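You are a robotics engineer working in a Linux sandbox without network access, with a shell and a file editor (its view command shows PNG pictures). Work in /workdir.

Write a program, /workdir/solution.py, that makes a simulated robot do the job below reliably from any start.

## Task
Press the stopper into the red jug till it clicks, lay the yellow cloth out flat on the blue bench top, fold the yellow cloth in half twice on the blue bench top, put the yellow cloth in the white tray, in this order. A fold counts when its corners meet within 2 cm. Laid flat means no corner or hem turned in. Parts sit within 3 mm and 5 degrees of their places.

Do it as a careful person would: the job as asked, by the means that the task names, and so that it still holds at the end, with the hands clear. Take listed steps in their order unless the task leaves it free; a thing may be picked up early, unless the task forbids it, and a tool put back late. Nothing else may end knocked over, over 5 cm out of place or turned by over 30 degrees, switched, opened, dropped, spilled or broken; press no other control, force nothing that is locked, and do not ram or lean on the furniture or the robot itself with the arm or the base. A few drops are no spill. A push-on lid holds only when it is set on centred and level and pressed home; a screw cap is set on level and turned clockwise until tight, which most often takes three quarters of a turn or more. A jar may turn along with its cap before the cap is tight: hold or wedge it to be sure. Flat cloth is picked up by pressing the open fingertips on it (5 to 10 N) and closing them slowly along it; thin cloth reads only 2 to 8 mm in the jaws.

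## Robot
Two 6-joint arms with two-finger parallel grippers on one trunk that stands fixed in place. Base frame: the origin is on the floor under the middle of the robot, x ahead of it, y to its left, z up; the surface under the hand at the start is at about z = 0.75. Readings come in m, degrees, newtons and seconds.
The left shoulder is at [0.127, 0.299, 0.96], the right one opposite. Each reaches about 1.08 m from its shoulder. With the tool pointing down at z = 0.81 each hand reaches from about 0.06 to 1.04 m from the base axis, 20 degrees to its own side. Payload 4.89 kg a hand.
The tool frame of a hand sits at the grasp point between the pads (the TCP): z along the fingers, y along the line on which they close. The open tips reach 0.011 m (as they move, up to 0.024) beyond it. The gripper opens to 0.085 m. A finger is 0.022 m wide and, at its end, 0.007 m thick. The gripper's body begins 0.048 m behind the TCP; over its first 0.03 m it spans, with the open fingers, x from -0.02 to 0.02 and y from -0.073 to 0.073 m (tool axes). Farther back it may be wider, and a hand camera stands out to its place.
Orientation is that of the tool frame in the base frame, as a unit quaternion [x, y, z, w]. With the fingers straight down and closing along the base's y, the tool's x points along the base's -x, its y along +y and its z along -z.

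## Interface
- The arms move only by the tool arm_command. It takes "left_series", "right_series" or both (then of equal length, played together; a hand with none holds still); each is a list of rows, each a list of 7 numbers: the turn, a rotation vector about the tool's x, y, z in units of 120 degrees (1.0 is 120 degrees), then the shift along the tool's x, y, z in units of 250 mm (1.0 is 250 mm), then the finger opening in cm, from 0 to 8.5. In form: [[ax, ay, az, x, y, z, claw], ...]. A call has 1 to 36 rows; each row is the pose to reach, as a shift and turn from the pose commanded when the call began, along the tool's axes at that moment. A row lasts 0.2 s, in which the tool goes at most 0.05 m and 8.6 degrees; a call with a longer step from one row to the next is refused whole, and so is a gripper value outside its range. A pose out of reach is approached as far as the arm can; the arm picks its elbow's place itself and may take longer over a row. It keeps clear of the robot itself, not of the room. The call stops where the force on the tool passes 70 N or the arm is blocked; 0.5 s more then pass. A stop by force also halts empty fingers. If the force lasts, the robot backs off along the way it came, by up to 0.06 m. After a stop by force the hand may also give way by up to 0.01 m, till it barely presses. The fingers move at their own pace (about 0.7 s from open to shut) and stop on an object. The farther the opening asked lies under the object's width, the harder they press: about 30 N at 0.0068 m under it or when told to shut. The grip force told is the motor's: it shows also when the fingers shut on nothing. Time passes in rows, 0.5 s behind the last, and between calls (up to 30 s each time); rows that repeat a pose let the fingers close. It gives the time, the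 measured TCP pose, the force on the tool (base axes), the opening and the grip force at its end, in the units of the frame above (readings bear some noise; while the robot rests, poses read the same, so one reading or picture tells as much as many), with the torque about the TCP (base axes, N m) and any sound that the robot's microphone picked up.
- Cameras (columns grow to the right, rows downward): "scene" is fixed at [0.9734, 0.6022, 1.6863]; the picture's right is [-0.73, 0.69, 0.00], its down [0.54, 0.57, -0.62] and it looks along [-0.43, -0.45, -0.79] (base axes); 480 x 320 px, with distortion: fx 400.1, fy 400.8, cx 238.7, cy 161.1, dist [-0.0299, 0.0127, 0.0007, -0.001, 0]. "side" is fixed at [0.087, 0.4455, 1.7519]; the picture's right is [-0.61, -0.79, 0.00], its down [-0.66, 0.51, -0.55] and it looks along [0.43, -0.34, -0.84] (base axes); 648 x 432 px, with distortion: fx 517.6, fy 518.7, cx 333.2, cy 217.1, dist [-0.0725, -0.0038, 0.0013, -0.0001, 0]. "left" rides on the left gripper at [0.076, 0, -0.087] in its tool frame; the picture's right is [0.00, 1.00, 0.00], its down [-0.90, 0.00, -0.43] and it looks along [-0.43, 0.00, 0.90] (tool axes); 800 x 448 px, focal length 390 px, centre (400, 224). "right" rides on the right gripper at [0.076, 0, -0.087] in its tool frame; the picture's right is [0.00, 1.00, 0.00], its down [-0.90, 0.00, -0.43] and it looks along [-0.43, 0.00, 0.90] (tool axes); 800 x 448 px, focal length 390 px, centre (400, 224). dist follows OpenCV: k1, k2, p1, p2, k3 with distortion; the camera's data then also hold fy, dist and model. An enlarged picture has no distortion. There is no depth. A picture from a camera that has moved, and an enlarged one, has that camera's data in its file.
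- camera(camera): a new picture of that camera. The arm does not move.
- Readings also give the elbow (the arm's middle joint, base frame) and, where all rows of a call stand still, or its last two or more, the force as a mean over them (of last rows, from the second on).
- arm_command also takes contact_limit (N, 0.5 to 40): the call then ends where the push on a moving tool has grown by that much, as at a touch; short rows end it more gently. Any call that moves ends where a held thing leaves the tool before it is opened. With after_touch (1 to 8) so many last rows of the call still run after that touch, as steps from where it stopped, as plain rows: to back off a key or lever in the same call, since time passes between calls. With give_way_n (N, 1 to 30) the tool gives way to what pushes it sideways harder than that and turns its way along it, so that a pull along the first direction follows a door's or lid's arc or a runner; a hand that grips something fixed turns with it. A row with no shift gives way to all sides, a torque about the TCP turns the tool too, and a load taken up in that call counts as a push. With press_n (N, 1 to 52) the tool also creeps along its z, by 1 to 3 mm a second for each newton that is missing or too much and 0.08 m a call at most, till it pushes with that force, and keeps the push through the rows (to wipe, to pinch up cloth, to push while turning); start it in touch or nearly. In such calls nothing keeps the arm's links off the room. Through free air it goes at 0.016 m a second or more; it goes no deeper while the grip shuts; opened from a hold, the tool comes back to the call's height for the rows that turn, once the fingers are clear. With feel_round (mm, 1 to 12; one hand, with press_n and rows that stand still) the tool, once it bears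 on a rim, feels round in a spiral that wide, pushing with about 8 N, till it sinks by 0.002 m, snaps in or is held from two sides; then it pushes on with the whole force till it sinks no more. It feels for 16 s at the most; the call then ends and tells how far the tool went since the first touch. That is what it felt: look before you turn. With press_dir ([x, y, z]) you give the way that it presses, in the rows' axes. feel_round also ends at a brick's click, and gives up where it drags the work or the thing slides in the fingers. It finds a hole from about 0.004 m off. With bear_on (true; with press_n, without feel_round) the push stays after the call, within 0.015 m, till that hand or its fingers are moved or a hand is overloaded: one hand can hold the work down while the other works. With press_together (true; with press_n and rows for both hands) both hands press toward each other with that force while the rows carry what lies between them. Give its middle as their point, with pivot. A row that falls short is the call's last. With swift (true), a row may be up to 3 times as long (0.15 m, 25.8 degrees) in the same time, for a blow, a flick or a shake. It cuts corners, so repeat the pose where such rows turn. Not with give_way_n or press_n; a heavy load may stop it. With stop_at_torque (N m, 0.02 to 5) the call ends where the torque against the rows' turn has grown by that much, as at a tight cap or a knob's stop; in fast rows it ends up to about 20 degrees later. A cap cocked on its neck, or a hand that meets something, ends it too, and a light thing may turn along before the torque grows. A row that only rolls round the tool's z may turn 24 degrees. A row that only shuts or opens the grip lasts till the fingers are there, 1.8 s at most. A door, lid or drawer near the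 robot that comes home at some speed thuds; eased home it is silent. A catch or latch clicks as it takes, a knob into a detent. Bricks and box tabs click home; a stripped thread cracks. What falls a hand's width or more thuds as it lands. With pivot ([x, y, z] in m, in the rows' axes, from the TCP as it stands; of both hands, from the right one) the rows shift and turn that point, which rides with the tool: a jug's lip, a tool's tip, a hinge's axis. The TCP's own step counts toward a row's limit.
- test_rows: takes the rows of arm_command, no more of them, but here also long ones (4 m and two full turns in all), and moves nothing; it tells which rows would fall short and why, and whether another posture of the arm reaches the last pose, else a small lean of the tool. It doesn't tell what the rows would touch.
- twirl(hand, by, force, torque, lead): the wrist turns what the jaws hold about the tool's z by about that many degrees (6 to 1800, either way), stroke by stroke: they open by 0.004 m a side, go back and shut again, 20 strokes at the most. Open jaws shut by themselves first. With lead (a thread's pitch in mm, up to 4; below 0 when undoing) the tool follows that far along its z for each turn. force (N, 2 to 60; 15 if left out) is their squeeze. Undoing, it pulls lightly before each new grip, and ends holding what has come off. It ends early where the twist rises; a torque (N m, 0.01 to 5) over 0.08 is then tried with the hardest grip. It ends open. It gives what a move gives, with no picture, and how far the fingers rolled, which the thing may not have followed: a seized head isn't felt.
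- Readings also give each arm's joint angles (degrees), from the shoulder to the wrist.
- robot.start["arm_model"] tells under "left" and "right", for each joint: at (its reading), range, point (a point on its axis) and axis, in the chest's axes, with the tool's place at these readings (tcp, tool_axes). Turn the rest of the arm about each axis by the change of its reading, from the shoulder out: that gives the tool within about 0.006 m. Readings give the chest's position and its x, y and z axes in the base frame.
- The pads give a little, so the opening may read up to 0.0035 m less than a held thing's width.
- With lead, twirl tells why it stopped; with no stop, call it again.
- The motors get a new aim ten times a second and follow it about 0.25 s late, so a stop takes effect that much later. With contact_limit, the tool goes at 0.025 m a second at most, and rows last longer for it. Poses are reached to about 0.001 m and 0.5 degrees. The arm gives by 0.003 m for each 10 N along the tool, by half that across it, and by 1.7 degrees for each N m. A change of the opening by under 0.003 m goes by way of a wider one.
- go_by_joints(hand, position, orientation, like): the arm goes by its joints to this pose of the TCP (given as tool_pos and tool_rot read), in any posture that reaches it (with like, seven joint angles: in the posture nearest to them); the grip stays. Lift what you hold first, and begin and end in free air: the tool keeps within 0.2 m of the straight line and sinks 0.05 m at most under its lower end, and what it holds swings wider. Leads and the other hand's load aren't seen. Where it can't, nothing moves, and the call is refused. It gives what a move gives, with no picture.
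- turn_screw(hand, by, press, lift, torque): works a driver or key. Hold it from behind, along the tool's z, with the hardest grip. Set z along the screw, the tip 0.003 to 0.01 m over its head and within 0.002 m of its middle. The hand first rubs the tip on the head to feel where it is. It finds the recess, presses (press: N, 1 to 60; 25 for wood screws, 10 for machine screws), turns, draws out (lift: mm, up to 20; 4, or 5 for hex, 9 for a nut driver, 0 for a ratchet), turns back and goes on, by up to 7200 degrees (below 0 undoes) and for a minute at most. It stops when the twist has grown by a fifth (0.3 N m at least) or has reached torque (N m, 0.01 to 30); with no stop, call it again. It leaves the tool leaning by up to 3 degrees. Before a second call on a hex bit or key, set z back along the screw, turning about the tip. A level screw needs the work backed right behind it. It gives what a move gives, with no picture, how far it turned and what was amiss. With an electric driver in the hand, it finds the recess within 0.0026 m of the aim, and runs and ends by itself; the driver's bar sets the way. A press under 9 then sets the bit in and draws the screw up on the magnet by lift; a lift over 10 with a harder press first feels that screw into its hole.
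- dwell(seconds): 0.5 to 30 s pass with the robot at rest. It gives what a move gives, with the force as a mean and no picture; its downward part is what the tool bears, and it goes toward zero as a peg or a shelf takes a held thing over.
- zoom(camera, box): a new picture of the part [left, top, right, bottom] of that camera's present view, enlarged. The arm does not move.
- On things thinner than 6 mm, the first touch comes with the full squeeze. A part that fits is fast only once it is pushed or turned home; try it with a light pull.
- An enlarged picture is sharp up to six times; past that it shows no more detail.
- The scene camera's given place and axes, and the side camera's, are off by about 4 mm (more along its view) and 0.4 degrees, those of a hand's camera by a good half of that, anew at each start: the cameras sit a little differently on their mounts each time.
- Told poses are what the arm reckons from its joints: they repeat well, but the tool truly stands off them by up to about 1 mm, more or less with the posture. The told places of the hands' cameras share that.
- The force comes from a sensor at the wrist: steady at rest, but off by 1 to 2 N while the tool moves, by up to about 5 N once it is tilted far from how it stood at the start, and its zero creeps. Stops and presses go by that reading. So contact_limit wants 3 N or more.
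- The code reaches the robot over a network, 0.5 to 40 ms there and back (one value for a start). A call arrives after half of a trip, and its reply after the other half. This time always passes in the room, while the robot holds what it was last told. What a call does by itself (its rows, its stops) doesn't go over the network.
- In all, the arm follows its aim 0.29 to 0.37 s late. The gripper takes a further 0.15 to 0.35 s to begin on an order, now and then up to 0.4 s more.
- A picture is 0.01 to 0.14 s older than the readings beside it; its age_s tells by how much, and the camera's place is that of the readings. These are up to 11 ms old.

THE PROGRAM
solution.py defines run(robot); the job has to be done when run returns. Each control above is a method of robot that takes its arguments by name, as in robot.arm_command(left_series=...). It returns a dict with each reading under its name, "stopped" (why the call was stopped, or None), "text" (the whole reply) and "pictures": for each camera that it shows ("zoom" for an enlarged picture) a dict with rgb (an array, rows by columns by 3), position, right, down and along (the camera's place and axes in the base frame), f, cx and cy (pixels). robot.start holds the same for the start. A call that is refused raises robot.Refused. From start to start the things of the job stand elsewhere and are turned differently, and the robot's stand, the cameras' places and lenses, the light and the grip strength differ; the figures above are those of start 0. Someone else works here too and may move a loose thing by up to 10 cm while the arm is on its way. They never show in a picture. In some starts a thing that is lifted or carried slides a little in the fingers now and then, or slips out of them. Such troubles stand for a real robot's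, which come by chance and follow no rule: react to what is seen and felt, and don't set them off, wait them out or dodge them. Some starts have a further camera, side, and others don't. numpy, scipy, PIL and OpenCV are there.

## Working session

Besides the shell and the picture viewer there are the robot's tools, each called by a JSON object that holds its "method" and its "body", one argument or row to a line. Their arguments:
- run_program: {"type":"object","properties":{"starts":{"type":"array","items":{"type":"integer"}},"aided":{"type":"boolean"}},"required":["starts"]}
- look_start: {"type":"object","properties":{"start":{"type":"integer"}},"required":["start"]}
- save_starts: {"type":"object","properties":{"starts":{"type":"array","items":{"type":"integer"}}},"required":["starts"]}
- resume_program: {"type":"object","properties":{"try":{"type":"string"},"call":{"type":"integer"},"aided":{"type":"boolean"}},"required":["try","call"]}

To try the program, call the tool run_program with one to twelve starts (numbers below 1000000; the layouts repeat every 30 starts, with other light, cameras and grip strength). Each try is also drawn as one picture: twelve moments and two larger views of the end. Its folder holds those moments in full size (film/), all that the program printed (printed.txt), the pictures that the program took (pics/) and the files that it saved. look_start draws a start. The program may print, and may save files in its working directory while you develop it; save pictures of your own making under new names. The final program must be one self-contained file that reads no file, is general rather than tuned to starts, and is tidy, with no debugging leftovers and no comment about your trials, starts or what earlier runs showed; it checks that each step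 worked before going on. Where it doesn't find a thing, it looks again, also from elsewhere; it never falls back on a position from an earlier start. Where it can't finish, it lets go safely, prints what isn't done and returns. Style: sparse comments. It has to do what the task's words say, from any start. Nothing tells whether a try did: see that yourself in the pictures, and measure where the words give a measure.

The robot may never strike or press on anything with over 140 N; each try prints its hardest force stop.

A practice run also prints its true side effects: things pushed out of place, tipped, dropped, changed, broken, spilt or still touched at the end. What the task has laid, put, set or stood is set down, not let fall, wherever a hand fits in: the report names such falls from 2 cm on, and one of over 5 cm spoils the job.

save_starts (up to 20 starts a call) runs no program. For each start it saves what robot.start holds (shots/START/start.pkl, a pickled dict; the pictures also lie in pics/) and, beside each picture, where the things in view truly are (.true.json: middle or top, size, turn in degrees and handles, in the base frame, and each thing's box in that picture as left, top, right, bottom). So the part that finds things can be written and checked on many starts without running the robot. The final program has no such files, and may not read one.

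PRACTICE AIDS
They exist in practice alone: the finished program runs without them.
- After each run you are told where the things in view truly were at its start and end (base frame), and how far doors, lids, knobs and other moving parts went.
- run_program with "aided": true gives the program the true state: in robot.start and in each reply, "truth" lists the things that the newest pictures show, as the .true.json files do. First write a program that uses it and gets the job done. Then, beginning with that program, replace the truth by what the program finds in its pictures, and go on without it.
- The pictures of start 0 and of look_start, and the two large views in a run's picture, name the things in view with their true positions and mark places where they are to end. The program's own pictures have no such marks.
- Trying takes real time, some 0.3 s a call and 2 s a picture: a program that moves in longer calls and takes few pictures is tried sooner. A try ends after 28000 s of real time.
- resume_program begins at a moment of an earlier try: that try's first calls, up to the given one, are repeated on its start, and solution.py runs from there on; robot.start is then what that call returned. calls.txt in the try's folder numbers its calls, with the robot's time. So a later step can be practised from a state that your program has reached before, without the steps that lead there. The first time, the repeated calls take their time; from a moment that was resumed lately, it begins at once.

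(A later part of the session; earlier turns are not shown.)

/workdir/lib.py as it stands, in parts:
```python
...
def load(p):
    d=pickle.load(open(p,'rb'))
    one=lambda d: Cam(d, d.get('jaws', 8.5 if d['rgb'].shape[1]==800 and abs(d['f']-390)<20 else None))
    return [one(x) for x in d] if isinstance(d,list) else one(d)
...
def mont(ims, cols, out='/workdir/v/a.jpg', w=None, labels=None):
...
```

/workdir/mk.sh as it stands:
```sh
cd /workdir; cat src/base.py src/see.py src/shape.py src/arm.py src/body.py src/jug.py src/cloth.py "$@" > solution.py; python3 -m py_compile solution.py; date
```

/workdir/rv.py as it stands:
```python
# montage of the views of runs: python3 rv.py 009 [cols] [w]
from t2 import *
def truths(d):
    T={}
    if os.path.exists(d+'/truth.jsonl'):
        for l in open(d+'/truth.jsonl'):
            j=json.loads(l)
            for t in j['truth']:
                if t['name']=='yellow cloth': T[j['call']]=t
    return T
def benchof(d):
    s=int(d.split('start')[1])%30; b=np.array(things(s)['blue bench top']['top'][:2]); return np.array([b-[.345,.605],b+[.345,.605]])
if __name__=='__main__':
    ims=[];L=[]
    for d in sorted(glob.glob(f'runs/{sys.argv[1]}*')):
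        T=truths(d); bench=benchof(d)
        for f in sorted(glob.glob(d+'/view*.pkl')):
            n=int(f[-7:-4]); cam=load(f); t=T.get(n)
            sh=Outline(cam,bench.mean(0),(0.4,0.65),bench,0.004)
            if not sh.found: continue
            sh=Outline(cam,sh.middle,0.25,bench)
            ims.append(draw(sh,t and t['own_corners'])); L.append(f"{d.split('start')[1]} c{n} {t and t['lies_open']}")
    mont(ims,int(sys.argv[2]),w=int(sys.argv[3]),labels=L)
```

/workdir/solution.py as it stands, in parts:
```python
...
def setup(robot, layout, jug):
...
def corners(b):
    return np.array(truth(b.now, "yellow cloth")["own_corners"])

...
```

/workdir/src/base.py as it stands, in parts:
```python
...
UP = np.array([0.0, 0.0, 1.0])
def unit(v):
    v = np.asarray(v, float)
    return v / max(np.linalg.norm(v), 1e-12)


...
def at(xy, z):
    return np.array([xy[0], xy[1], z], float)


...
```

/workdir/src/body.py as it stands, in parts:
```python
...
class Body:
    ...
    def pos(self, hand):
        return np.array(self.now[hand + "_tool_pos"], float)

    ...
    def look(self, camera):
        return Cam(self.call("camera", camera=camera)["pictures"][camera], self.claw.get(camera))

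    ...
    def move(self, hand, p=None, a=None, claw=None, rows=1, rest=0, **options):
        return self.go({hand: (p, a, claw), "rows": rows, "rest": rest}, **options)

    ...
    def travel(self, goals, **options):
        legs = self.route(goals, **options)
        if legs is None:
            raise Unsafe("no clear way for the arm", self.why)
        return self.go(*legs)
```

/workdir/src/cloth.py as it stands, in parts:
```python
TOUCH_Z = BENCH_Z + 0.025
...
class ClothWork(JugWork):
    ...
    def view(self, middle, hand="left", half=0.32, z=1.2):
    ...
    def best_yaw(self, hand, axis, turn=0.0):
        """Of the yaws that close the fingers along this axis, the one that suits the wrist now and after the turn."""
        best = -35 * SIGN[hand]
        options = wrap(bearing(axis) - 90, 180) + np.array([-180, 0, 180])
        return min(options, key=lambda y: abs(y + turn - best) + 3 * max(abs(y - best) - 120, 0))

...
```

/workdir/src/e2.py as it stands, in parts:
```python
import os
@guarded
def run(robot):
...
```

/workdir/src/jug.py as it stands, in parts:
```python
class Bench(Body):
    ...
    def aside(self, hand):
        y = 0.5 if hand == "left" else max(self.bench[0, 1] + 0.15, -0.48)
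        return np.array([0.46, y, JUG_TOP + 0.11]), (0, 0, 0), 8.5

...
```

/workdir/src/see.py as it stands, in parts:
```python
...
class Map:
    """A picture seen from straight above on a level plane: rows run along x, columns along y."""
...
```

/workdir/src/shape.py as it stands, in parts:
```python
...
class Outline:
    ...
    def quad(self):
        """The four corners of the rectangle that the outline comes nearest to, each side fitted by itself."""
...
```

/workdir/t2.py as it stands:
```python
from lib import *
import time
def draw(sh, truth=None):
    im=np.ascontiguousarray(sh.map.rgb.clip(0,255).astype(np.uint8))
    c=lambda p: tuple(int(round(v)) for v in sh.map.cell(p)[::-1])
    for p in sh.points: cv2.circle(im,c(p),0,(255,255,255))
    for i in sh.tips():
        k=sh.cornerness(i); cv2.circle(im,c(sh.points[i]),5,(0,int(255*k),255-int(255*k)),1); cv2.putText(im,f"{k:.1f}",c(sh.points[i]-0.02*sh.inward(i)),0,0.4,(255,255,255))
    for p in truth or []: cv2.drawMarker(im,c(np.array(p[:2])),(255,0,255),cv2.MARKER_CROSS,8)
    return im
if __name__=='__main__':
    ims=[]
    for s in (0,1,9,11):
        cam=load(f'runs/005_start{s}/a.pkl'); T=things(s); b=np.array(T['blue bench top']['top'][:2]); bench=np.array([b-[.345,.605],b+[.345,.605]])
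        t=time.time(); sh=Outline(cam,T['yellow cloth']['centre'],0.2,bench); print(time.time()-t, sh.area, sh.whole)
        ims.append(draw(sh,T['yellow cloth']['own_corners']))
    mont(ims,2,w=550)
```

```bash
cd /workdir; cat > t10.py <<'E'
from rv import *
d='runs/'+sys.argv[1]; T=truths(d); ims=[];L=[]
for f in sorted(glob.glob(d+'/shot*.pkl')):
    cam=load(f); ims.append(cam.rgb[130:400,250:550]); L.append(os.path.basename(f)[4:-4])
for f in sorted(glob.glob(d+'/view*.pkl')):
    n=int(f[-7:-4]); t=T[n]; cam=load(f)
    for k in eval(sys.argv[2]):
        p=np.array(t['own_corners'][k]); m=Map(cam,p,0.06,0.0004,0.755); im=np.ascontiguousarray(m.rgb.clip(0,255).astype(np.uint8))
        cv2.drawMarker(im,(150,150),(255,0,255),cv2.MARKER_CROSS,8); ims.append(im); L.append(f"c{n} k{k} z{(p[2]-.75)*1000:.0f}")
mont(ims,6,labels=L)
E
python3 t10.py 016_start26 "(3,1)"
```

```text
(no output)
```

View /workdir/v/a.jpg

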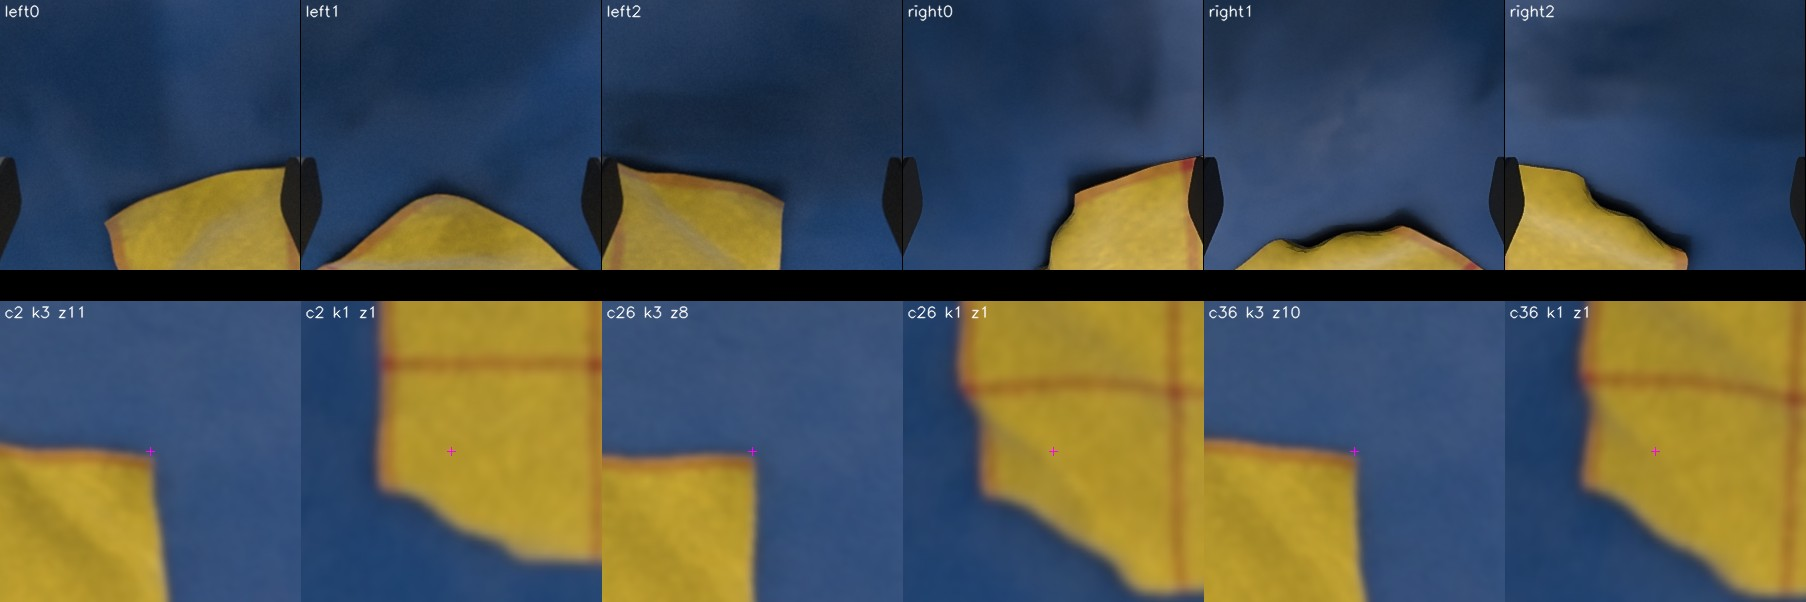

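```bash
cd /workdir && python3 - <<'E'
s=open('src/e4.py').read()
s=s[:s.index("@guarded")]
open('src/e4h.py','w').write(s)
E
cat > src/e4.py <<'E'
@guarded
def run(robot):
    b = setup(robot, 26, (0.396, 0.564))
    sh = b.view(b.site); C = corners(b); q = sh.quad()
    hand = "right"; d = (1, -1)
    c = q[(q @ d).argmax()]; out = unit(c - q.mean(0))
    xy = c - 0.056 * out
    b.log("start", C[1], c, xy)
    b.travel({hand: (at(xy, TOUCH_Z + 0.05), b.best_yaw(hand, out), 0.0), "left": b.aside("left")})
    b.move(hand, at(xy, TOUCH_Z + 0.008), step=0.012)
    b.move(hand, rows=4, press_n=4)
    for k in range(6):
        b.move(hand, b.pos(hand) - at(out, 0) * 0.012, step=0.004, press_n=4)
        b.look("scene"); b.log(b.pos(hand), corners(b)[1])
    b.move(hand, b.pos(hand) + 0.06 * UP)
    sh = b.view(b.site); b.log(corners(b))
E
sh mk.sh src/dbg.py src/e4h.py src/e4.py
```

```text
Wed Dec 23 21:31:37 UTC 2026
```

{"method": "resume_program", "body": {
  "try": "015_start26",
  "call": 99,
  "aided": true
}}

```text
start 26: the program ran to its end; ended at 209 s after 20 calls; force stops 0; side effects: none; picture: runs/017_start26/film.png
truly, at the start (base frame, m): small red jug middle [0.496, 0.193, 0.842], turned 99.0 degrees; small black stopper middle [0.51, 0.367, 0.77], turned -180.0 degrees; yellow cloth middle [0.678, 0.283, 0.774], its own corners [[0.571, 0.309, 0.751], [0.666, 0.22, 0.751], [0.639, 0.22, 0.787], [0.696, 0.39, 0.751]], 23% lying open; blue bench top top [0.675, 0.03, 0.75], turned -90.0 degrees; tray top [0.545, -0.29, 0.754], turned -90.0 degrees; white tray middle [0.545, -0.29, 0.766], turned -90.0 degrees
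truly, at the end (base frame, m): small red jug middle [0.398, 0.552, 0.842], turned 99.0 degrees; small black stopper middle [0.396, 0.564, 0.931], turned 180.0 degrees; yellow cloth middle [0.655, 0.098, 0.753], its own corners [[0.491, -0.07, 0.751], [0.736, 0.0, 0.751], [0.828, 0.252, 0.754], [0.504, 0.252, 0.761]], 88% lying open; blue bench top top [0.675, 0.03, 0.75], turned -90.0 degrees; tray top [0.545, -0.29, 0.754], turned -90.0 degrees; white tray middle [0.545, -0.29, 0.766], turned -90.0 degrees
```

```bash
cd /workdir; grep -A3 "^\[" runs/017_start26/log.txt | grep -v "^      c\|^--" | cut -c1-150; python3 t10.py 017_start26 "(1,)"
```

```text
[188.1 2s c2] view 0.9673245711739807 (True, array([0.6615, 0.0935]))
[188.1 2s c2] start [ 0.778 -0.045  0.751] [ 0.82   -0.0753] [ 0.7817 -0.0345]
[196.3 11s c7] [ 0.774  -0.0261  0.7747] [ 0.775 -0.042  0.75 ]
[197.8 15s c9] [ 0.766  -0.0169  0.7746] [ 0.767 -0.033  0.751]
[199.2 19s c11] [ 0.7581 -0.0083  0.7747] [ 0.759 -0.024  0.751]
[200.7 23s c13] [0.749  0.0001 0.7745] [ 0.75  -0.015  0.751]
[202.1 27s c15] [0.7413 0.0093 0.7746] [ 0.743 -0.006  0.751]
[203.6 30s c17] [0.7322 0.0179 0.7747] [0.734 0.002 0.751]
[208.7 34s c20] view 0.8794297170862105 (True, array([0.651 , 0.1054]))
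[208.7 34s c20] [[ 0.491 -0.07   0.751]
 [ 0.736  0.     0.751]
 [ 0.828  0.252  0.754]
 [ 0.504  0.252  0.761]]
```

```bash
cd /workdir && ls && ls src && wc -l src/*.py && cat src/base.py src/see.py
```

```text
__pycache__
a.txt
b.txt
ds.py
fake.py
lib.py
mk.sh
pics
runs
rv.py
rv2.py
shots
site0.py
solution.py
src
start0
t1.py
t10.py
t2.py
t3.py
t4.py
t5.py
t6.py
t7.py
t8.py
t9.py
v
arm.py
base.py
body.py
cloth.py
cloth_old.py
dbg.py
e1.py
e2.py
e3.py
e4.py
e4h.py
jug.py
see.py
shape.py
   52 src/arm.py
   91 src/base.py
  182 src/body.py
  311 src/cloth.py
  192 src/cloth_old.py
   47 src/dbg.py
   12 src/e1.py
   26 src/e2.py
   34 src/e3.py
   16 src/e4.py
   26 src/e4h.py
  173 src/jug.py
  146 src/see.py
  108 src/shape.py
 1416 total
import numpy as np
import cv2
from scipy import ndimage, optimize
from scipy.spatial.transform import Rotation, Slerp

HANDS = ("left", "right")
UP = np.array([0.0, 0.0, 1.0])


def unit(v):
    v = np.asarray(v, float)
    return v / max(np.linalg.norm(v), 1e-12)


def down(yaw=0.0, pitch=0.0, roll=0.0):
    """Fingers down; at yaw 0 they close along y. Pitch leans the tips ahead, roll leans them left."""
    return Rotation.from_euler("YXZ", [-pitch, roll, yaw], degrees=True) * Rotation.from_quat([0, 1, 0, 0])


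def angles(rot):
    pitch, roll, yaw = (rot * down().inv()).as_euler("YXZ", degrees=True)
    return np.array([yaw, -pitch, roll])


def heading(deg):
    return np.array([np.cos(np.radians(deg)), np.sin(np.radians(deg))])


def turned(v, deg):
    return np.asarray(v) @ np.array([heading(deg), heading(deg + 90)])


def bearing(v):
    return float(np.degrees(np.arctan2(v[1], v[0])))


def wrap(deg, period=360):
    return (deg + period / 2) % period - period / 2


def at(xy, z):
    return np.array([xy[0], xy[1], z], float)


def norm(v):
    return np.linalg.norm(v, axis=-1)


class Cam:
    def __init__(self, pic, jaws=None):
        self.jaws = jaws
        self.rgb = np.ascontiguousarray(pic["rgb"])
        self.pos = np.array(pic["position"], float)
        self.R = np.array([pic["right"], pic["down"], pic["along"]], float)
        self.K = np.array([[pic["f"], 0, pic["cx"]], [0, pic.get("fy") or pic["f"], pic["cy"]], [0, 0, 1.0]])
        dist = pic.get("dist")
        self.dist = np.zeros(5) if dist is None else np.array(dist, float)
        self.h, self.w = self.rgb.shape[:2]

    def project(self, pts):
        q = (np.asarray(pts, float) - self.pos) @ self.R.T
        z = np.maximum(q[..., 2], 1e-6)
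        x, y = np.clip(q[..., 0] / z, -2, 2), np.clip(q[..., 1] / z, -2, 2)
        k1, k2, p1, p2, k3 = self.dist
        r2 = x * x + y * y
        s = 1 + r2 * (k1 + r2 * (k2 + r2 * k3))
        xd = x * s + 2 * p1 * x * y + p2 * (r2 + 2 * x * x)
        yd = y * s + p1 * (r2 + 2 * y * y) + 2 * p2 * x * y
        return np.stack([xd * self.K[0, 0] + self.K[0, 2] - 0.5, yd * self.K[1, 1] + self.K[1, 2] - 0.5], -1)

    def shows(self, u, v):
        """Whether these pixels lie in the picture and clear of the camera's own fingers."""
        seen = (u > 1) & (u < self.w - 2) & (v > 1) & (v < self.h - 2)
        if self.jaws is None:
            return seen
        side, low = np.abs(u - self.K[0, 2]) / self.K[0, 0], (v - self.K[1, 2]) / self.K[1, 1]
        if self.jaws > 8:
            return seen & ((side < 0.31) | (low < np.clip(side - 0.39, 0.11, 0.41)))
        return seen & ((low < 0.12) | ((side < 0.073 * self.jaws - 0.03) & (low < 0.4)))

    def rays(self, px):
        px = np.asarray(px, float)
        n = cv2.undistortPoints(px.reshape(-1, 1, 2) + 0.5, self.K, self.dist).reshape(-1, 2)
        d = np.c_[n, np.ones(len(n))] @ self.R
        return (d / np.linalg.norm(d, axis=1, keepdims=True)).reshape(px.shape[:-1] + (3,))

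    def on_plane(self, px, z):
        d = self.rays(px)
        return self.pos + d * ((z - self.pos[2]) / d[..., 2])[..., None]




BENCH_Z = 0.75
MOUTH_Z = BENCH_Z + 0.167
JUG_TOP = BENCH_Z + 0.2
STOPPER_R = 0.024
STOPPER_H = 0.041
TRAY_RIM = BENCH_Z + 0.032


class Map:
    """A picture seen from straight above on a level plane: rows run along x, columns along y."""

    def __init__(self, cams, middle, half, res, z=BENCH_Z):
        half = np.broadcast_to(half, 2)
        self.res, self.z = res, z
        self.origin = np.asarray(middle[:2], float) - half
        self.xy = self.place(np.moveaxis(np.indices(np.round(2 * half / res).astype(int) + 1), 0, -1))
        pts = np.dstack([self.xy, np.full(self.xy.shape[:2], z)])
        self.seen = np.zeros(pts.shape[:2], bool)
        self.rgb = np.zeros(pts.shape, np.float32)
        for cam in cams if isinstance(cams, list) else [cams]:
            u, v = np.moveaxis(cam.project(pts).astype(np.float32), -1, 0)
            smooth = cv2.GaussianBlur(cam.rgb.astype(np.float32), (0, 0), 0.7)
            self.rgb[~self.seen] = cv2.remap(smooth, u, v, cv2.INTER_LINEAR, borderMode=cv2.BORDER_REPLICATE)[~self.seen]
            self.seen |= cam.shows(u, v) & ((pts - cam.pos) @ cam.R[2] > 0.02)
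        r, g, b = np.moveaxis(self.rgb, -1, 0)
        self.light = self.rgb.max(-1)
        top = self.light + 8
        self.blue = (b - np.maximum(r, 0.75 * g)) / top
        self.red = (r - np.maximum(g, b)) / top
        self.yellow = (np.minimum(r, 1.25 * g) - np.maximum(b, 1.6 * (g - r))) / top * (g < 1.25 * r)

    def place(self, cell):
        return self.origin + np.asarray(cell) * self.res

    def cell(self, xy):
        return (np.asarray(xy)[..., :2] - self.origin) / self.res

    def ring(self, values, inner, outer):
        n = int(np.ceil(outer / self.res)) + 1
        r = np.hypot(*np.mgrid[-n:n + 1, -n:n + 1])
        kernel = np.clip(outer / self.res - r + 0.5, 0, 1) * np.clip(r - inner / self.res + 0.5, 0, 1)
        kernel = (kernel / kernel.sum()).astype(np.float32)
        weight = cv2.filter2D(self.seen.astype(np.float32), -1, kernel, borderType=cv2.BORDER_CONSTANT)
        total = cv2.filter2D((values * self.seen).astype(np.float32), -1, kernel, borderType=cv2.BORDER_CONSTANT)
        return np.where(weight > 0.8, total / np.maximum(weight, 0.1), np.nan)

    def peak(self, score):
        score = np.nan_to_num(score, nan=-9)
        cell = np.unravel_index(score.argmax(), score.shape)
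        return self.place(cell), float(score[cell])


def largest(mask):
    labels, n = ndimage.label(mask)
    return labels == 1 + np.bincount(labels.ravel())[1:].argmax() if n else mask


def opened(mask, cells):
    kernel = cv2.getStructuringElement(cv2.MORPH_ELLIPSE, (cells, cells))
    return cv2.morphologyEx(mask.astype(np.uint8), cv2.MORPH_OPEN, kernel) > 0


def inside(xy, box, margin=0.0):
    return ((xy >= box[0] + margin) & (xy <= box[1] - margin)).all(-1)


def find_bench(cams):
    """The lower and upper corner of the blue top, as far as it is seen."""
    maps = [Map(c, (0.75, 0), (0.65, 0.95), 0.005) for c in cams]
    seen = np.any([m.seen for m in maps], 0)
    blue = largest(opened(np.any([m.seen & (m.blue > 0.14) & (m.light > 25) for m in maps], 0), 3))
    if blue.sum() < 4000:
        return None
    span = [slice(None), slice(None)]
    for axis in (0, 1, 0, 1):
        cut = tuple(slice(None) if a == axis else span[a] for a in (0, 1))
        count = blue[cut].sum(1 - axis)
        run = np.flatnonzero(largest((count > 0.12 * seen[cut].sum(1 - axis)) & (count > 6)))
        span[axis] = slice(run[0], run[-1] + 1)
    return maps[0].place([[s.start for s in span], [s.stop - 1 for s in span]])


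def find_tray(cam, bench):
    """Middle, half size and turn of the tray's rim, and whether all of it is in view."""
    m = Map(cam, bench.mean(0), (bench[1] - bench[0]) / 2 + 0.03, 0.002, TRAY_RIM)
    pale = (m.light - m.rgb.min(-1) < 0.24 * m.light) & (m.blue < 0.16) & m.seen
    if not pale.any():
        return None
    pale &= m.light > 0.4 * np.percentile(m.light[m.seen], 98)
    pale &= inside(cam.pos[:2] + (m.xy - cam.pos[:2]) * (cam.pos[2] - BENCH_Z) / (cam.pos[2] - TRAY_RIM), bench, 0.012)
    pale = largest(opened(ndimage.binary_fill_holes(pale), 7))
    if pale.sum() * m.res ** 2 < 0.015:
        return None
    middle, size, turn = cv2.minAreaRect(np.argwhere(pale).astype(np.float32))
    if abs(wrap(turn, 180)) > 45:
        size = size[::-1]
    whole = m.seen[ndimage.binary_dilation(pale, iterations=4)].all()
    return m.place(middle), np.array(size) * m.res / 2, wrap(turn, 90), whole


def find_red(cam, bench):
    m = Map(cam, bench.mean(0), (bench[1] - bench[0]) / 2 + 0.08, 0.004, BENCH_Z + 0.13)
    red = largest(opened((m.red > 0.3) & (m.yellow < 0.2) & m.seen, 2))
    return (m.xy[red].mean(0), red.sum() * m.res ** 2) if red.sum() * m.res ** 2 > 0.0007 else None


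def find_mouth(cam, near, reach=0.13):
    score = 0
    for half, res in ((reach + 0.03, 0.001), (0.028, 0.00025)):
        m = Map(cam, near, half, res, MOUTH_Z)
        red = np.clip(m.red, 0, 0.5) / 0.5
        if res > 0.0005:
            near, score = m.peak(m.ring(red, 0.016, 0.024) - m.ring(red, 0, 0.014))
        else:
            near, _ = m.peak(m.ring(red, 0.0152, 0.0172) - m.ring(red, 0.0128, 0.0148))
    return near if score > 0.5 else None


def find_stopper(cam, near, reach, foot=BENCH_Z, bench=None):
    """Where a colourless disc of the stopper's size stands out, and how clearly."""
    score = 0
    for half, res in ((np.asarray(reach) + 0.04, 0.002), (0.04, 0.0005)):
        m = Map(cam, near, half, res, foot + 0.034)
        level = np.median(np.r_[m.blue[m.seen & (m.blue > 0.14)], 0.3])
        colour = np.maximum(m.blue / level, np.maximum(m.red, m.yellow) / 0.3)
        colour = np.clip((colour - 0.4) / 0.4, 0, 1) * np.clip(m.light / 45, 0, 1)
        if res > 0.001:
            contrast = m.ring(colour, STOPPER_R + 0.005, STOPPER_R + 0.013) - m.ring(colour, 0, STOPPER_R - 0.002)
            near, score = m.peak(contrast if bench is None else np.where(inside(m.xy, bench), contrast, -1))
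        else:
            near, _ = m.peak(m.ring(colour, STOPPER_R, STOPPER_R + 0.003) - m.ring(colour, STOPPER_R - 0.003, STOPPER_R))
    return near, score


def find_handle(cams, axis):
    """The bearing of the jug's handle, from views on opposite sides."""
    turns = np.arange(0, 360, 2.0)
    total = np.zeros(len(turns))
    for radius, z, weight in ((0.036, 0.175, 1), (0.042, 0.172, 1), (0.05, 0.168, 2), (0.056, 0.162, 2)):
        maps = [Map(c, axis, 0.07, 0.001, BENCH_Z + z) for c in cams]
        red = np.min([np.clip(m.red / 0.4, 0, 1) for m in maps], 0)
        line = ndimage.map_coordinates(red, maps[0].cell(axis + radius * heading(turns).T).T, order=1)
        total += weight * line + (np.roll(line, len(turns) // 2) * 0.5 if weight == 1 else 0)
    return float(turns[ndimage.gaussian_filter1d(total, 5, mode="wrap").argmax()])
```

```bash
cd /workdir && cat src/shape.py src/arm.py src/body.py
```

```text
SIDE = 0.335
CELL = 0.028


class Outline:
    """The cloth's outline on the bench, counter-clockwise in steps of 2 mm."""

    STEP = 0.002

    def __init__(self, cams, middle, half, bench, res=0.001, z=BENCH_Z + 0.002):
        m = self.map = Map(cams, middle, half, res, z)
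        field = m.seen & inside(m.xy, bench, -0.03)
        core = largest(opened((m.yellow > 0.3) & field, int(0.005 / res) | 1))
        near = cv2.distanceTransform((~core).astype(np.uint8), cv2.DIST_L2, 3) * res < 0.014
        warm = (m.rgb[..., 0] - m.rgb[..., 2]) / (m.light + 8) > 0.17
        jug = opened((m.red > 0.45) & (m.yellow < 0.1), int(0.013 / res) | 1)
        warm &= ~ndimage.binary_dilation(jug, iterations=int(0.003 / res)) & inside(m.xy, bench, 0.004)
        self.mask = ndimage.binary_fill_holes(largest(opened(core | (warm & near & field), 3)))
        self.area = self.mask.sum() * res ** 2
        self.found = self.area > 0.0015
        if not self.found:
            return
        rim = max(cv2.findContours(self.mask.astype(np.uint8), cv2.RETR_EXTERNAL, cv2.CHAIN_APPROX_NONE)[0], key=len)[:, 0, ::-1]
        if cv2.contourArea(np.ascontiguousarray(rim), True) < 0:
            rim = rim[::-1]
        line = ndimage.gaussian_filter1d(m.place(rim), 1.5, axis=0, mode="wrap")
        run = np.r_[0, np.cumsum(norm(np.diff(line, axis=0)))]
        marks = np.arange(0, run[-1], self.STEP)
        self.points = np.stack([np.interp(marks, run, line[:, k]) for k in (0, 1)], 1)
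        hidden = cv2.distanceTransform(np.pad(m.seen, 1).astype(np.uint8), cv2.DIST_L2, 3)[1:-1, 1:-1] * res
        self.cut = ndimage.map_coordinates(hidden, m.cell(self.points).T, order=0) < 0.004
        self.whole = not self.cut.any()
        self.middle = m.xy[self.mask].mean(0)

    def arms(self, length):
        k = int(round(length / self.STEP))
        return np.roll(self.points, -k, 0) - self.points, np.roll(self.points, k, 0) - self.points

    def angle(self, length):
        a, b = self.arms(length)
        return np.degrees(np.arctan2(a[:, 0] * b[:, 1] - a[:, 1] * b[:, 0], (a * b).sum(1))) % 360

    def inward(self, i, length=0.024):
        a, _ = self.arms(length)
        return turned(unit(a[i]), self.angle(length)[i] / 2)

    def covers(self, xy):
        return ndimage.map_coordinates(self.mask.astype(np.uint8), self.map.cell(np.atleast_2d(xy)).T, order=0) > 0

    def stretch(self, i, first, last):
        return self.points[np.arange(i + first, i + last, 1 if last > first else -1) % len(self.points)]

    def tips(self):
        """Indices of the convex corners."""
        sharp = (self.angle(0.012) + self.angle(0.024)) / 2
        peak = (sharp == ndimage.minimum_filter1d(sharp, 17, mode="wrap")) & (sharp < 150)
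        return np.flatnonzero(peak & (ndimage.maximum_filter1d(self.cut, 9, mode="wrap") == 0))

    def hems(self, i, length=0.04):
        """Lines fitted to both sides of a tip: where they meet, their directions and how rough they are."""
        lines = []
        for sign in (1, -1):
            p = self.stretch(i, 3 * sign, int(length / self.STEP) * sign)
            _, s, axes = np.linalg.svd(p - p.mean(0), full_matrices=False)
            lines.append((p.mean(0), axes[0] * np.sign(axes[0] @ (p[-1] - p[0])), s[1] / np.sqrt(len(p))))
        (p, a, ra), (q, b, rb) = lines
        t = np.linalg.lstsq(np.c_[a, -b], q - p, rcond=0.05)[0]
        return p + t[0] * a, a, b, max(ra, rb)

    def cornerness(self, i):
        """How much a tip looks like one of the cloth's own corners, 0 to 1."""
        meet, a, b, rough = self.hems(i, 0.026)
        spread = bearing(b) - bearing(a)
        off = spread % 360 - 88
        blunt = norm(self.stretch(i, -4, 5) - meet).min()
        return float(np.exp(-(off / (16 if off > 0 else 30)) ** 2 - (max(blunt - 0.002, 0) / 0.002) ** 2 - (rough / 0.0012) ** 2))

    def grip(self, i, toward, corner=False):
        """Where to pinch by this point of the outline: across the hem that runs toward the other hand."""
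        if corner or self.cornerness(i) > 0.3:
            meet, a, b, _ = self.hems(i, 0.045)
            hem, across = (a, turned(a, 90)) if a @ toward > b @ toward else (b, turned(b, -90))
            if norm(meet - self.points[i]) > 0.005:
                meet = self.points[i]
            return dict(edge=meet, hem=hem, axis=across, xy=meet + CELL * across + 0.014 * hem)
        return dict(edge=self.points[i], axis=self.inward(i), xy=self.points[i] + 0.03 * self.inward(i))

    def nearest(self, xy):
        return self.points[norm(self.points - xy).argmin()]

    def quad(self):
        """The four corners of the rectangle that the outline comes nearest to, each side fitted by itself."""
        box = cv2.boxPoints(cv2.minAreaRect(self.points.astype(np.float32))).astype(float)
        if cv2.contourArea(box.astype(np.float32), True) < 0:
            box = box[::-1]
        ends = [norm(self.points - c).argmin() for c in box]
        lines = []
        for i, j in zip(ends, np.roll(ends, -1)):
            n = max((j - i) % len(self.points), 8)
            p = self.stretch(i, n // 8, n - n // 8)
            vx, vy, x, y = cv2.fitLine(p.astype(np.float32), cv2.DIST_L1, 0, 1e-4, 1e-3).ravel()
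            lines.append((np.array([x, y]), np.array([vx, vy])))
        corners = []
        for (p, a), (q, b) in zip(lines[-1:] + lines, lines):
            corners.append(p + a * np.linalg.lstsq(np.c_[a, -b], q - p, rcond=0.05)[0][0])
        return np.array(corners, float)


class Arm:
    """Joint model of one arm, for reach and clearance checks."""

    def __init__(self, start, hand):
        m = start["arm_model"][hand]
        chest, axes = np.array(start["chest position"]), np.array(start["chest axes"])
        self.keep = [i for i, r in enumerate(m["range"]) if r[1] > r[0]]
        self.at = np.radians(m["at"])[self.keep]
        self.range = np.radians(m["range"])[self.keep]
        self.point = np.array(m["point"])[self.keep] @ axes + chest
        self.axis = np.array([unit(a) for a in np.array(m["axis"])[self.keep] @ axes])
        self.tcp = np.array(m["tcp"]) @ axes + chest
        self.tool = Rotation.from_quat(start[hand + "_tool_rot"]).as_matrix()
        self.cross = np.array([np.cross(np.eye(3), a) for a in self.axis])

    def forward(self, q):
        R, t = np.eye(3), np.zeros(3)
        points, axes = [], []
        for p, a, K, d in zip(self.point, self.axis, self.cross, q - self.at):
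            points.append(R @ p + t)
            axes.append(R @ a)
            R = R @ (np.eye(3) + np.sin(d) * K + (1 - np.cos(d)) * K @ K)
            t = points[-1] - R @ p
        return R @ self.tcp + t, R @ self.tool, np.array(points), np.array(axes)

    def solve(self, p, r, q):
        goal = r.as_matrix()
        for _ in range(40):
            tcp, R, points, axes = self.forward(q)
            err = np.r_[p - tcp, 0.3 * cv2.Rodrigues(goal @ R.T)[0].ravel()]
            if np.linalg.norm(err) < 5e-4:
                return q if q[2] > np.radians(14) and abs(np.sin(q[4])) > 0.25 else None
            J = np.vstack([np.cross(axes, tcp - points).T, 0.3 * axes.T])
            dq = J.T @ np.linalg.solve(J @ J.T + 1e-4 * np.eye(6), err)
            q = np.clip(q + dq * min(1, 0.4 / np.abs(dq).max()), self.range[:, 0], self.range[:, 1])
        return None

    def spheres(self, q, claw):
        """Rows of x, y, z and radius that cover the arm from the elbow down."""
        tcp, R, points, _ = self.forward(q)
        elbow, wrist1, wrist2 = points[2:5]
        hub = tcp - 0.242 * R[:, 2]
        balls = [(*(elbow + (wrist1 - elbow) * t), 0.045) for t in np.linspace(0, 1, 8)]
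        balls += [(*elbow, 0.07), (*wrist1, 0.055), (*(wrist1 + wrist2) / 2, 0.045), (*wrist2, 0.048), (*hub, 0.048)]
        balls += [(*(tcp - d * R[:, 2]), 0.043) for d in (0.09, 0.13, 0.18)]
        balls += [(*(tcp + R @ [0.076, 0, -0.087]), 0.032)]
        for side in (-1, 1):
            balls += [(*(tcp + R @ [0, side * (claw / 200 + out), z]), r)
                      for out, z, r in ((0.004, 0.01, 0.013), (0.014, -0.02, 0.018), (0.012, -0.05, 0.022))]
        return np.array(balls)


class Failed(Exception):
    pass


class Unsafe(Failed):
    pass


class Body:
    """Motion in the base frame. A pose is (position, (yaw, pitch, roll), claw in cm)."""

    def __init__(self, robot):
        self.robot = robot
        self.now = robot.start
        self.claw = {h: 8.5 for h in HANDS}
        self.arms = {h: Arm(robot.start, h) for h in HANDS}
        self.bench = None
        self.tray = None
        self.jug = None
        self.handle = None

    def pos(self, hand):
        return np.array(self.now[hand + "_tool_pos"], float)

    def rot(self, hand):
        return Rotation.from_quat(self.now[hand + "_tool_rot"])

    def gap(self, hand):
        return float(self.now[hand + "_finger_gap"])

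    def force(self, hand):
        return np.array(self.now[hand + "_contact_force"], float)

    def joints(self, hand):
        return np.radians(self.now[hand + "_joint angles"])[self.arms[hand].keep]

    def attitude(self, hand):
        """Yaw, pitch and roll, with the yaw counted as the wrist has wound it."""
        a, q = angles(self.rot(hand)), np.degrees(self.joints(hand))
        wound = (q[0] - q[5]) * self.arms[hand].axis[0, 2]
        a[0] = wound + wrap(a[0] - wound)
        return a

    def solve(self, hand, p, a):
        a, q = np.r_[a, 0, 0][:3], self.joints(hand)
        q[5] = q[0] - np.radians(a[0]) * self.arms[hand].axis[0, 2]
        return self.arms[hand].solve(p, down(*a), q)

    def call(self, name, **args):
        reply = getattr(self.robot, name)(**args)
        if "left_tool_pos" in reply:
            self.now = reply
        return reply

    def look(self, camera):
        return Cam(self.call("camera", camera=camera)["pictures"][camera], self.claw.get(camera))

    def zoom(self, camera, box):
        return Cam(self.call("zoom", camera=camera, box=[int(round(b)) for b in box])["pictures"]["zoom"])

    def rows(self, hand, poses):
        p0, r0 = self.pos(hand), self.rot(hand).inv()
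        return [[*((r0 * down(*a)).as_rotvec(degrees=True) / 120).tolist(), *(r0.apply(p - p0) / 0.25).tolist(), float(c)]
                for p, a, c in poses]

    def play(self, tracks, **options):
        n = len(next(iter(tracks.values())))
        for i in range(0, n, 36):
            part = {h: t[i:i + 36] for h, t in tracks.items()}
            reply = self.call("arm_command", **{h + "_series": self.rows(h, t) for h, t in part.items()}, **options)
            for h, t in part.items():
                self.claw[h] = t[-1][2]
            if reply["stopped"]:
                break
        return reply

    def plan(self, legs, step=0.042, turn=7.5):
        """Cuts legs, each {hand: pose} with None for 'as it is', into rows."""
        state = {h: (self.pos(h), self.attitude(h), self.claw[h]) for h in HANDS if any(h in leg for leg in legs)}
        tracks = {h: [] for h in state}
        for leg in legs:
            goal, n = {}, leg.get("rows", 1)
            for h, old in state.items():
                p, a, c = (o if v is None else v for o, v in zip(old, tuple(leg.get(h, ())) + (None,) * 3))
                goal[h] = (np.array(p, float), np.r_[a, 0, 0][:3].astype(float), c)
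                n = max(n, norm(goal[h][0] - old[0]) / leg.get("step", step), norm(goal[h][1] - old[1]) / turn)
            n = int(np.ceil(n))
            for h, (p0, a0, c0) in state.items():
                p1, a1, c1 = goal[h]
                for t in np.arange(1, n + 1) / n:
                    tracks[h].append((p0 + (p1 - p0) * t, a0 + (a1 - a0) * t, c0 + (c1 - c0) * t if leg.get("ease") else c1))
                tracks[h] += [tracks[h][-1]] * leg.get("rest", 0)
            state = goal
        return tracks

    def room(self, balls, near=None):
        """The least gap between these spheres and the walls or the jug."""
        p, r = balls[:, :3], balls[:, 3]
        gaps = [1.0]
        if self.bench is not None:
            gaps += [(p[:, 1] - r - self.bench[0, 1]).min() + 0.01, (self.bench[1, 0] - p[:, 0] - r).min() - 0.02]
        if self.tray is not None and near != "tray":
            middle, half, turn = self.tray[:3]
            out = norm(np.maximum(np.abs(turned(p[:, :2] - middle, -turn)) - half, 0))
            gaps.append((np.hypot(out, np.maximum(p[:, 2] - TRAY_RIM, 0)) - r).min() - 0.004)
        if self.jug is not None and near != "jug":
            posts = [(self.jug, 0.037, JUG_TOP - 0.07), (self.jug, 0.028, JUG_TOP - 0.025)]
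            if self.handle is None:
                posts += [(self.jug, 0.065, JUG_TOP - 0.065)]
            else:
                posts += [(self.jug + d * heading(self.handle), 0.016, JUG_TOP - 0.03) for d in (0.047, -0.03)]
            for xy, radius, top in posts:
                gaps.append((np.hypot(norm(p[:, :2] - xy), np.maximum(p[:, 2] - top, 0)) - radius - r).min())
        return min(gaps)

    def safe(self, tracks, near=None, margin=0.006):
        """Whether all rows are in reach and clear of the walls, the jug and the other arm."""
        q = {h: self.joints(h) for h in HANDS}
        balls = {h: self.arms[h].spheres(q[h], self.claw[h]) for h in HANDS}

        def gap():
            a, b = balls.values()
            between = (norm(a[:, None, :3] - b[None, :, :3]) - a[:, None, 3] - b[None, :, 3]).min()
            return min(between - 0.01, *(self.room(balls[h], near) for h in tracks))

        least = min(margin, gap() - 0.002)
        for row in zip(*tracks.values()):
            for h, (p, a, claw) in zip(tracks, row):
                q[h] = self.arms[h].solve(p, down(*a), q[h])
                if q[h] is None:
                    self.why = ("reach", h, p, a)
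                    return False
                balls[h] = self.arms[h].spheres(q[h], claw)
            if gap() < least:
                self.why = ("gap", gap(), [self.room(balls[h], near) for h in tracks], row)
                return False
        return True

    def go(self, *legs, step=0.042, turn=7.5, near=None, **options):
        tracks = self.plan(legs, step, turn)
        if not self.safe(tracks, near):
            raise Unsafe("no clear way for the arm", self.why)
        return self.play(tracks, **options)

    def move(self, hand, p=None, a=None, claw=None, rows=1, rest=0, **options):
        return self.go({hand: (p, a, claw), "rows": rows, "rest": rest}, **options)

    def within_reach(self, hand, p, a):
        """The point, drawn toward the shoulder as far as the arm needs."""
        arm, p = self.arms[hand], np.array(p, float)
        for _ in range(30):
            q = self.solve(hand, p, a)
            if q is not None and q[2] > np.radians(20):
                break
            p[:2] += 0.012 * unit(arm.point[0, :2] - p[:2])
        return p

    def route(self, goals, then=(), floor=BENCH_Z + 0.11):
        """Legs that bring the hands to their goals over whatever stands between, or None."""
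        for height in (floor, JUG_TOP + 0.05, JUG_TOP + 0.11):
            for turn_late in (False, True):
                rise, cross = {}, {}
                for h, (p, a, claw) in goals.items():
                    here, now = self.pos(h), self.attitude(h)
                    a = now if a is None else a
                    if here[2] < height - 0.005 and (norm(here[:2] - p[:2]) > 0.02 or abs(now[0] - np.ravel(a)[0]) > 10):
                        rise[h] = (self.within_reach(h, at(here, height), now),)
                        cross[h] = (self.within_reach(h, at(p, max(height, p[2])), a), None if turn_late else a, claw)
                    elif here[2] >= height - 0.005:
                        cross[h] = (self.within_reach(h, at(p, max(height, p[2])), a), None if turn_late else a, claw)
                legs = [leg for leg in (rise, cross) if leg] + [dict(goals, rest=1)]
                if self.safe(self.plan(legs + list(then))):
                    return legs
        return None

    def travel(self, goals, **options):
        legs = self.route(goals, **options)
        if legs is None:
            raise Unsafe("no clear way for the arm", self.why)
        return self.go(*legs)
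```

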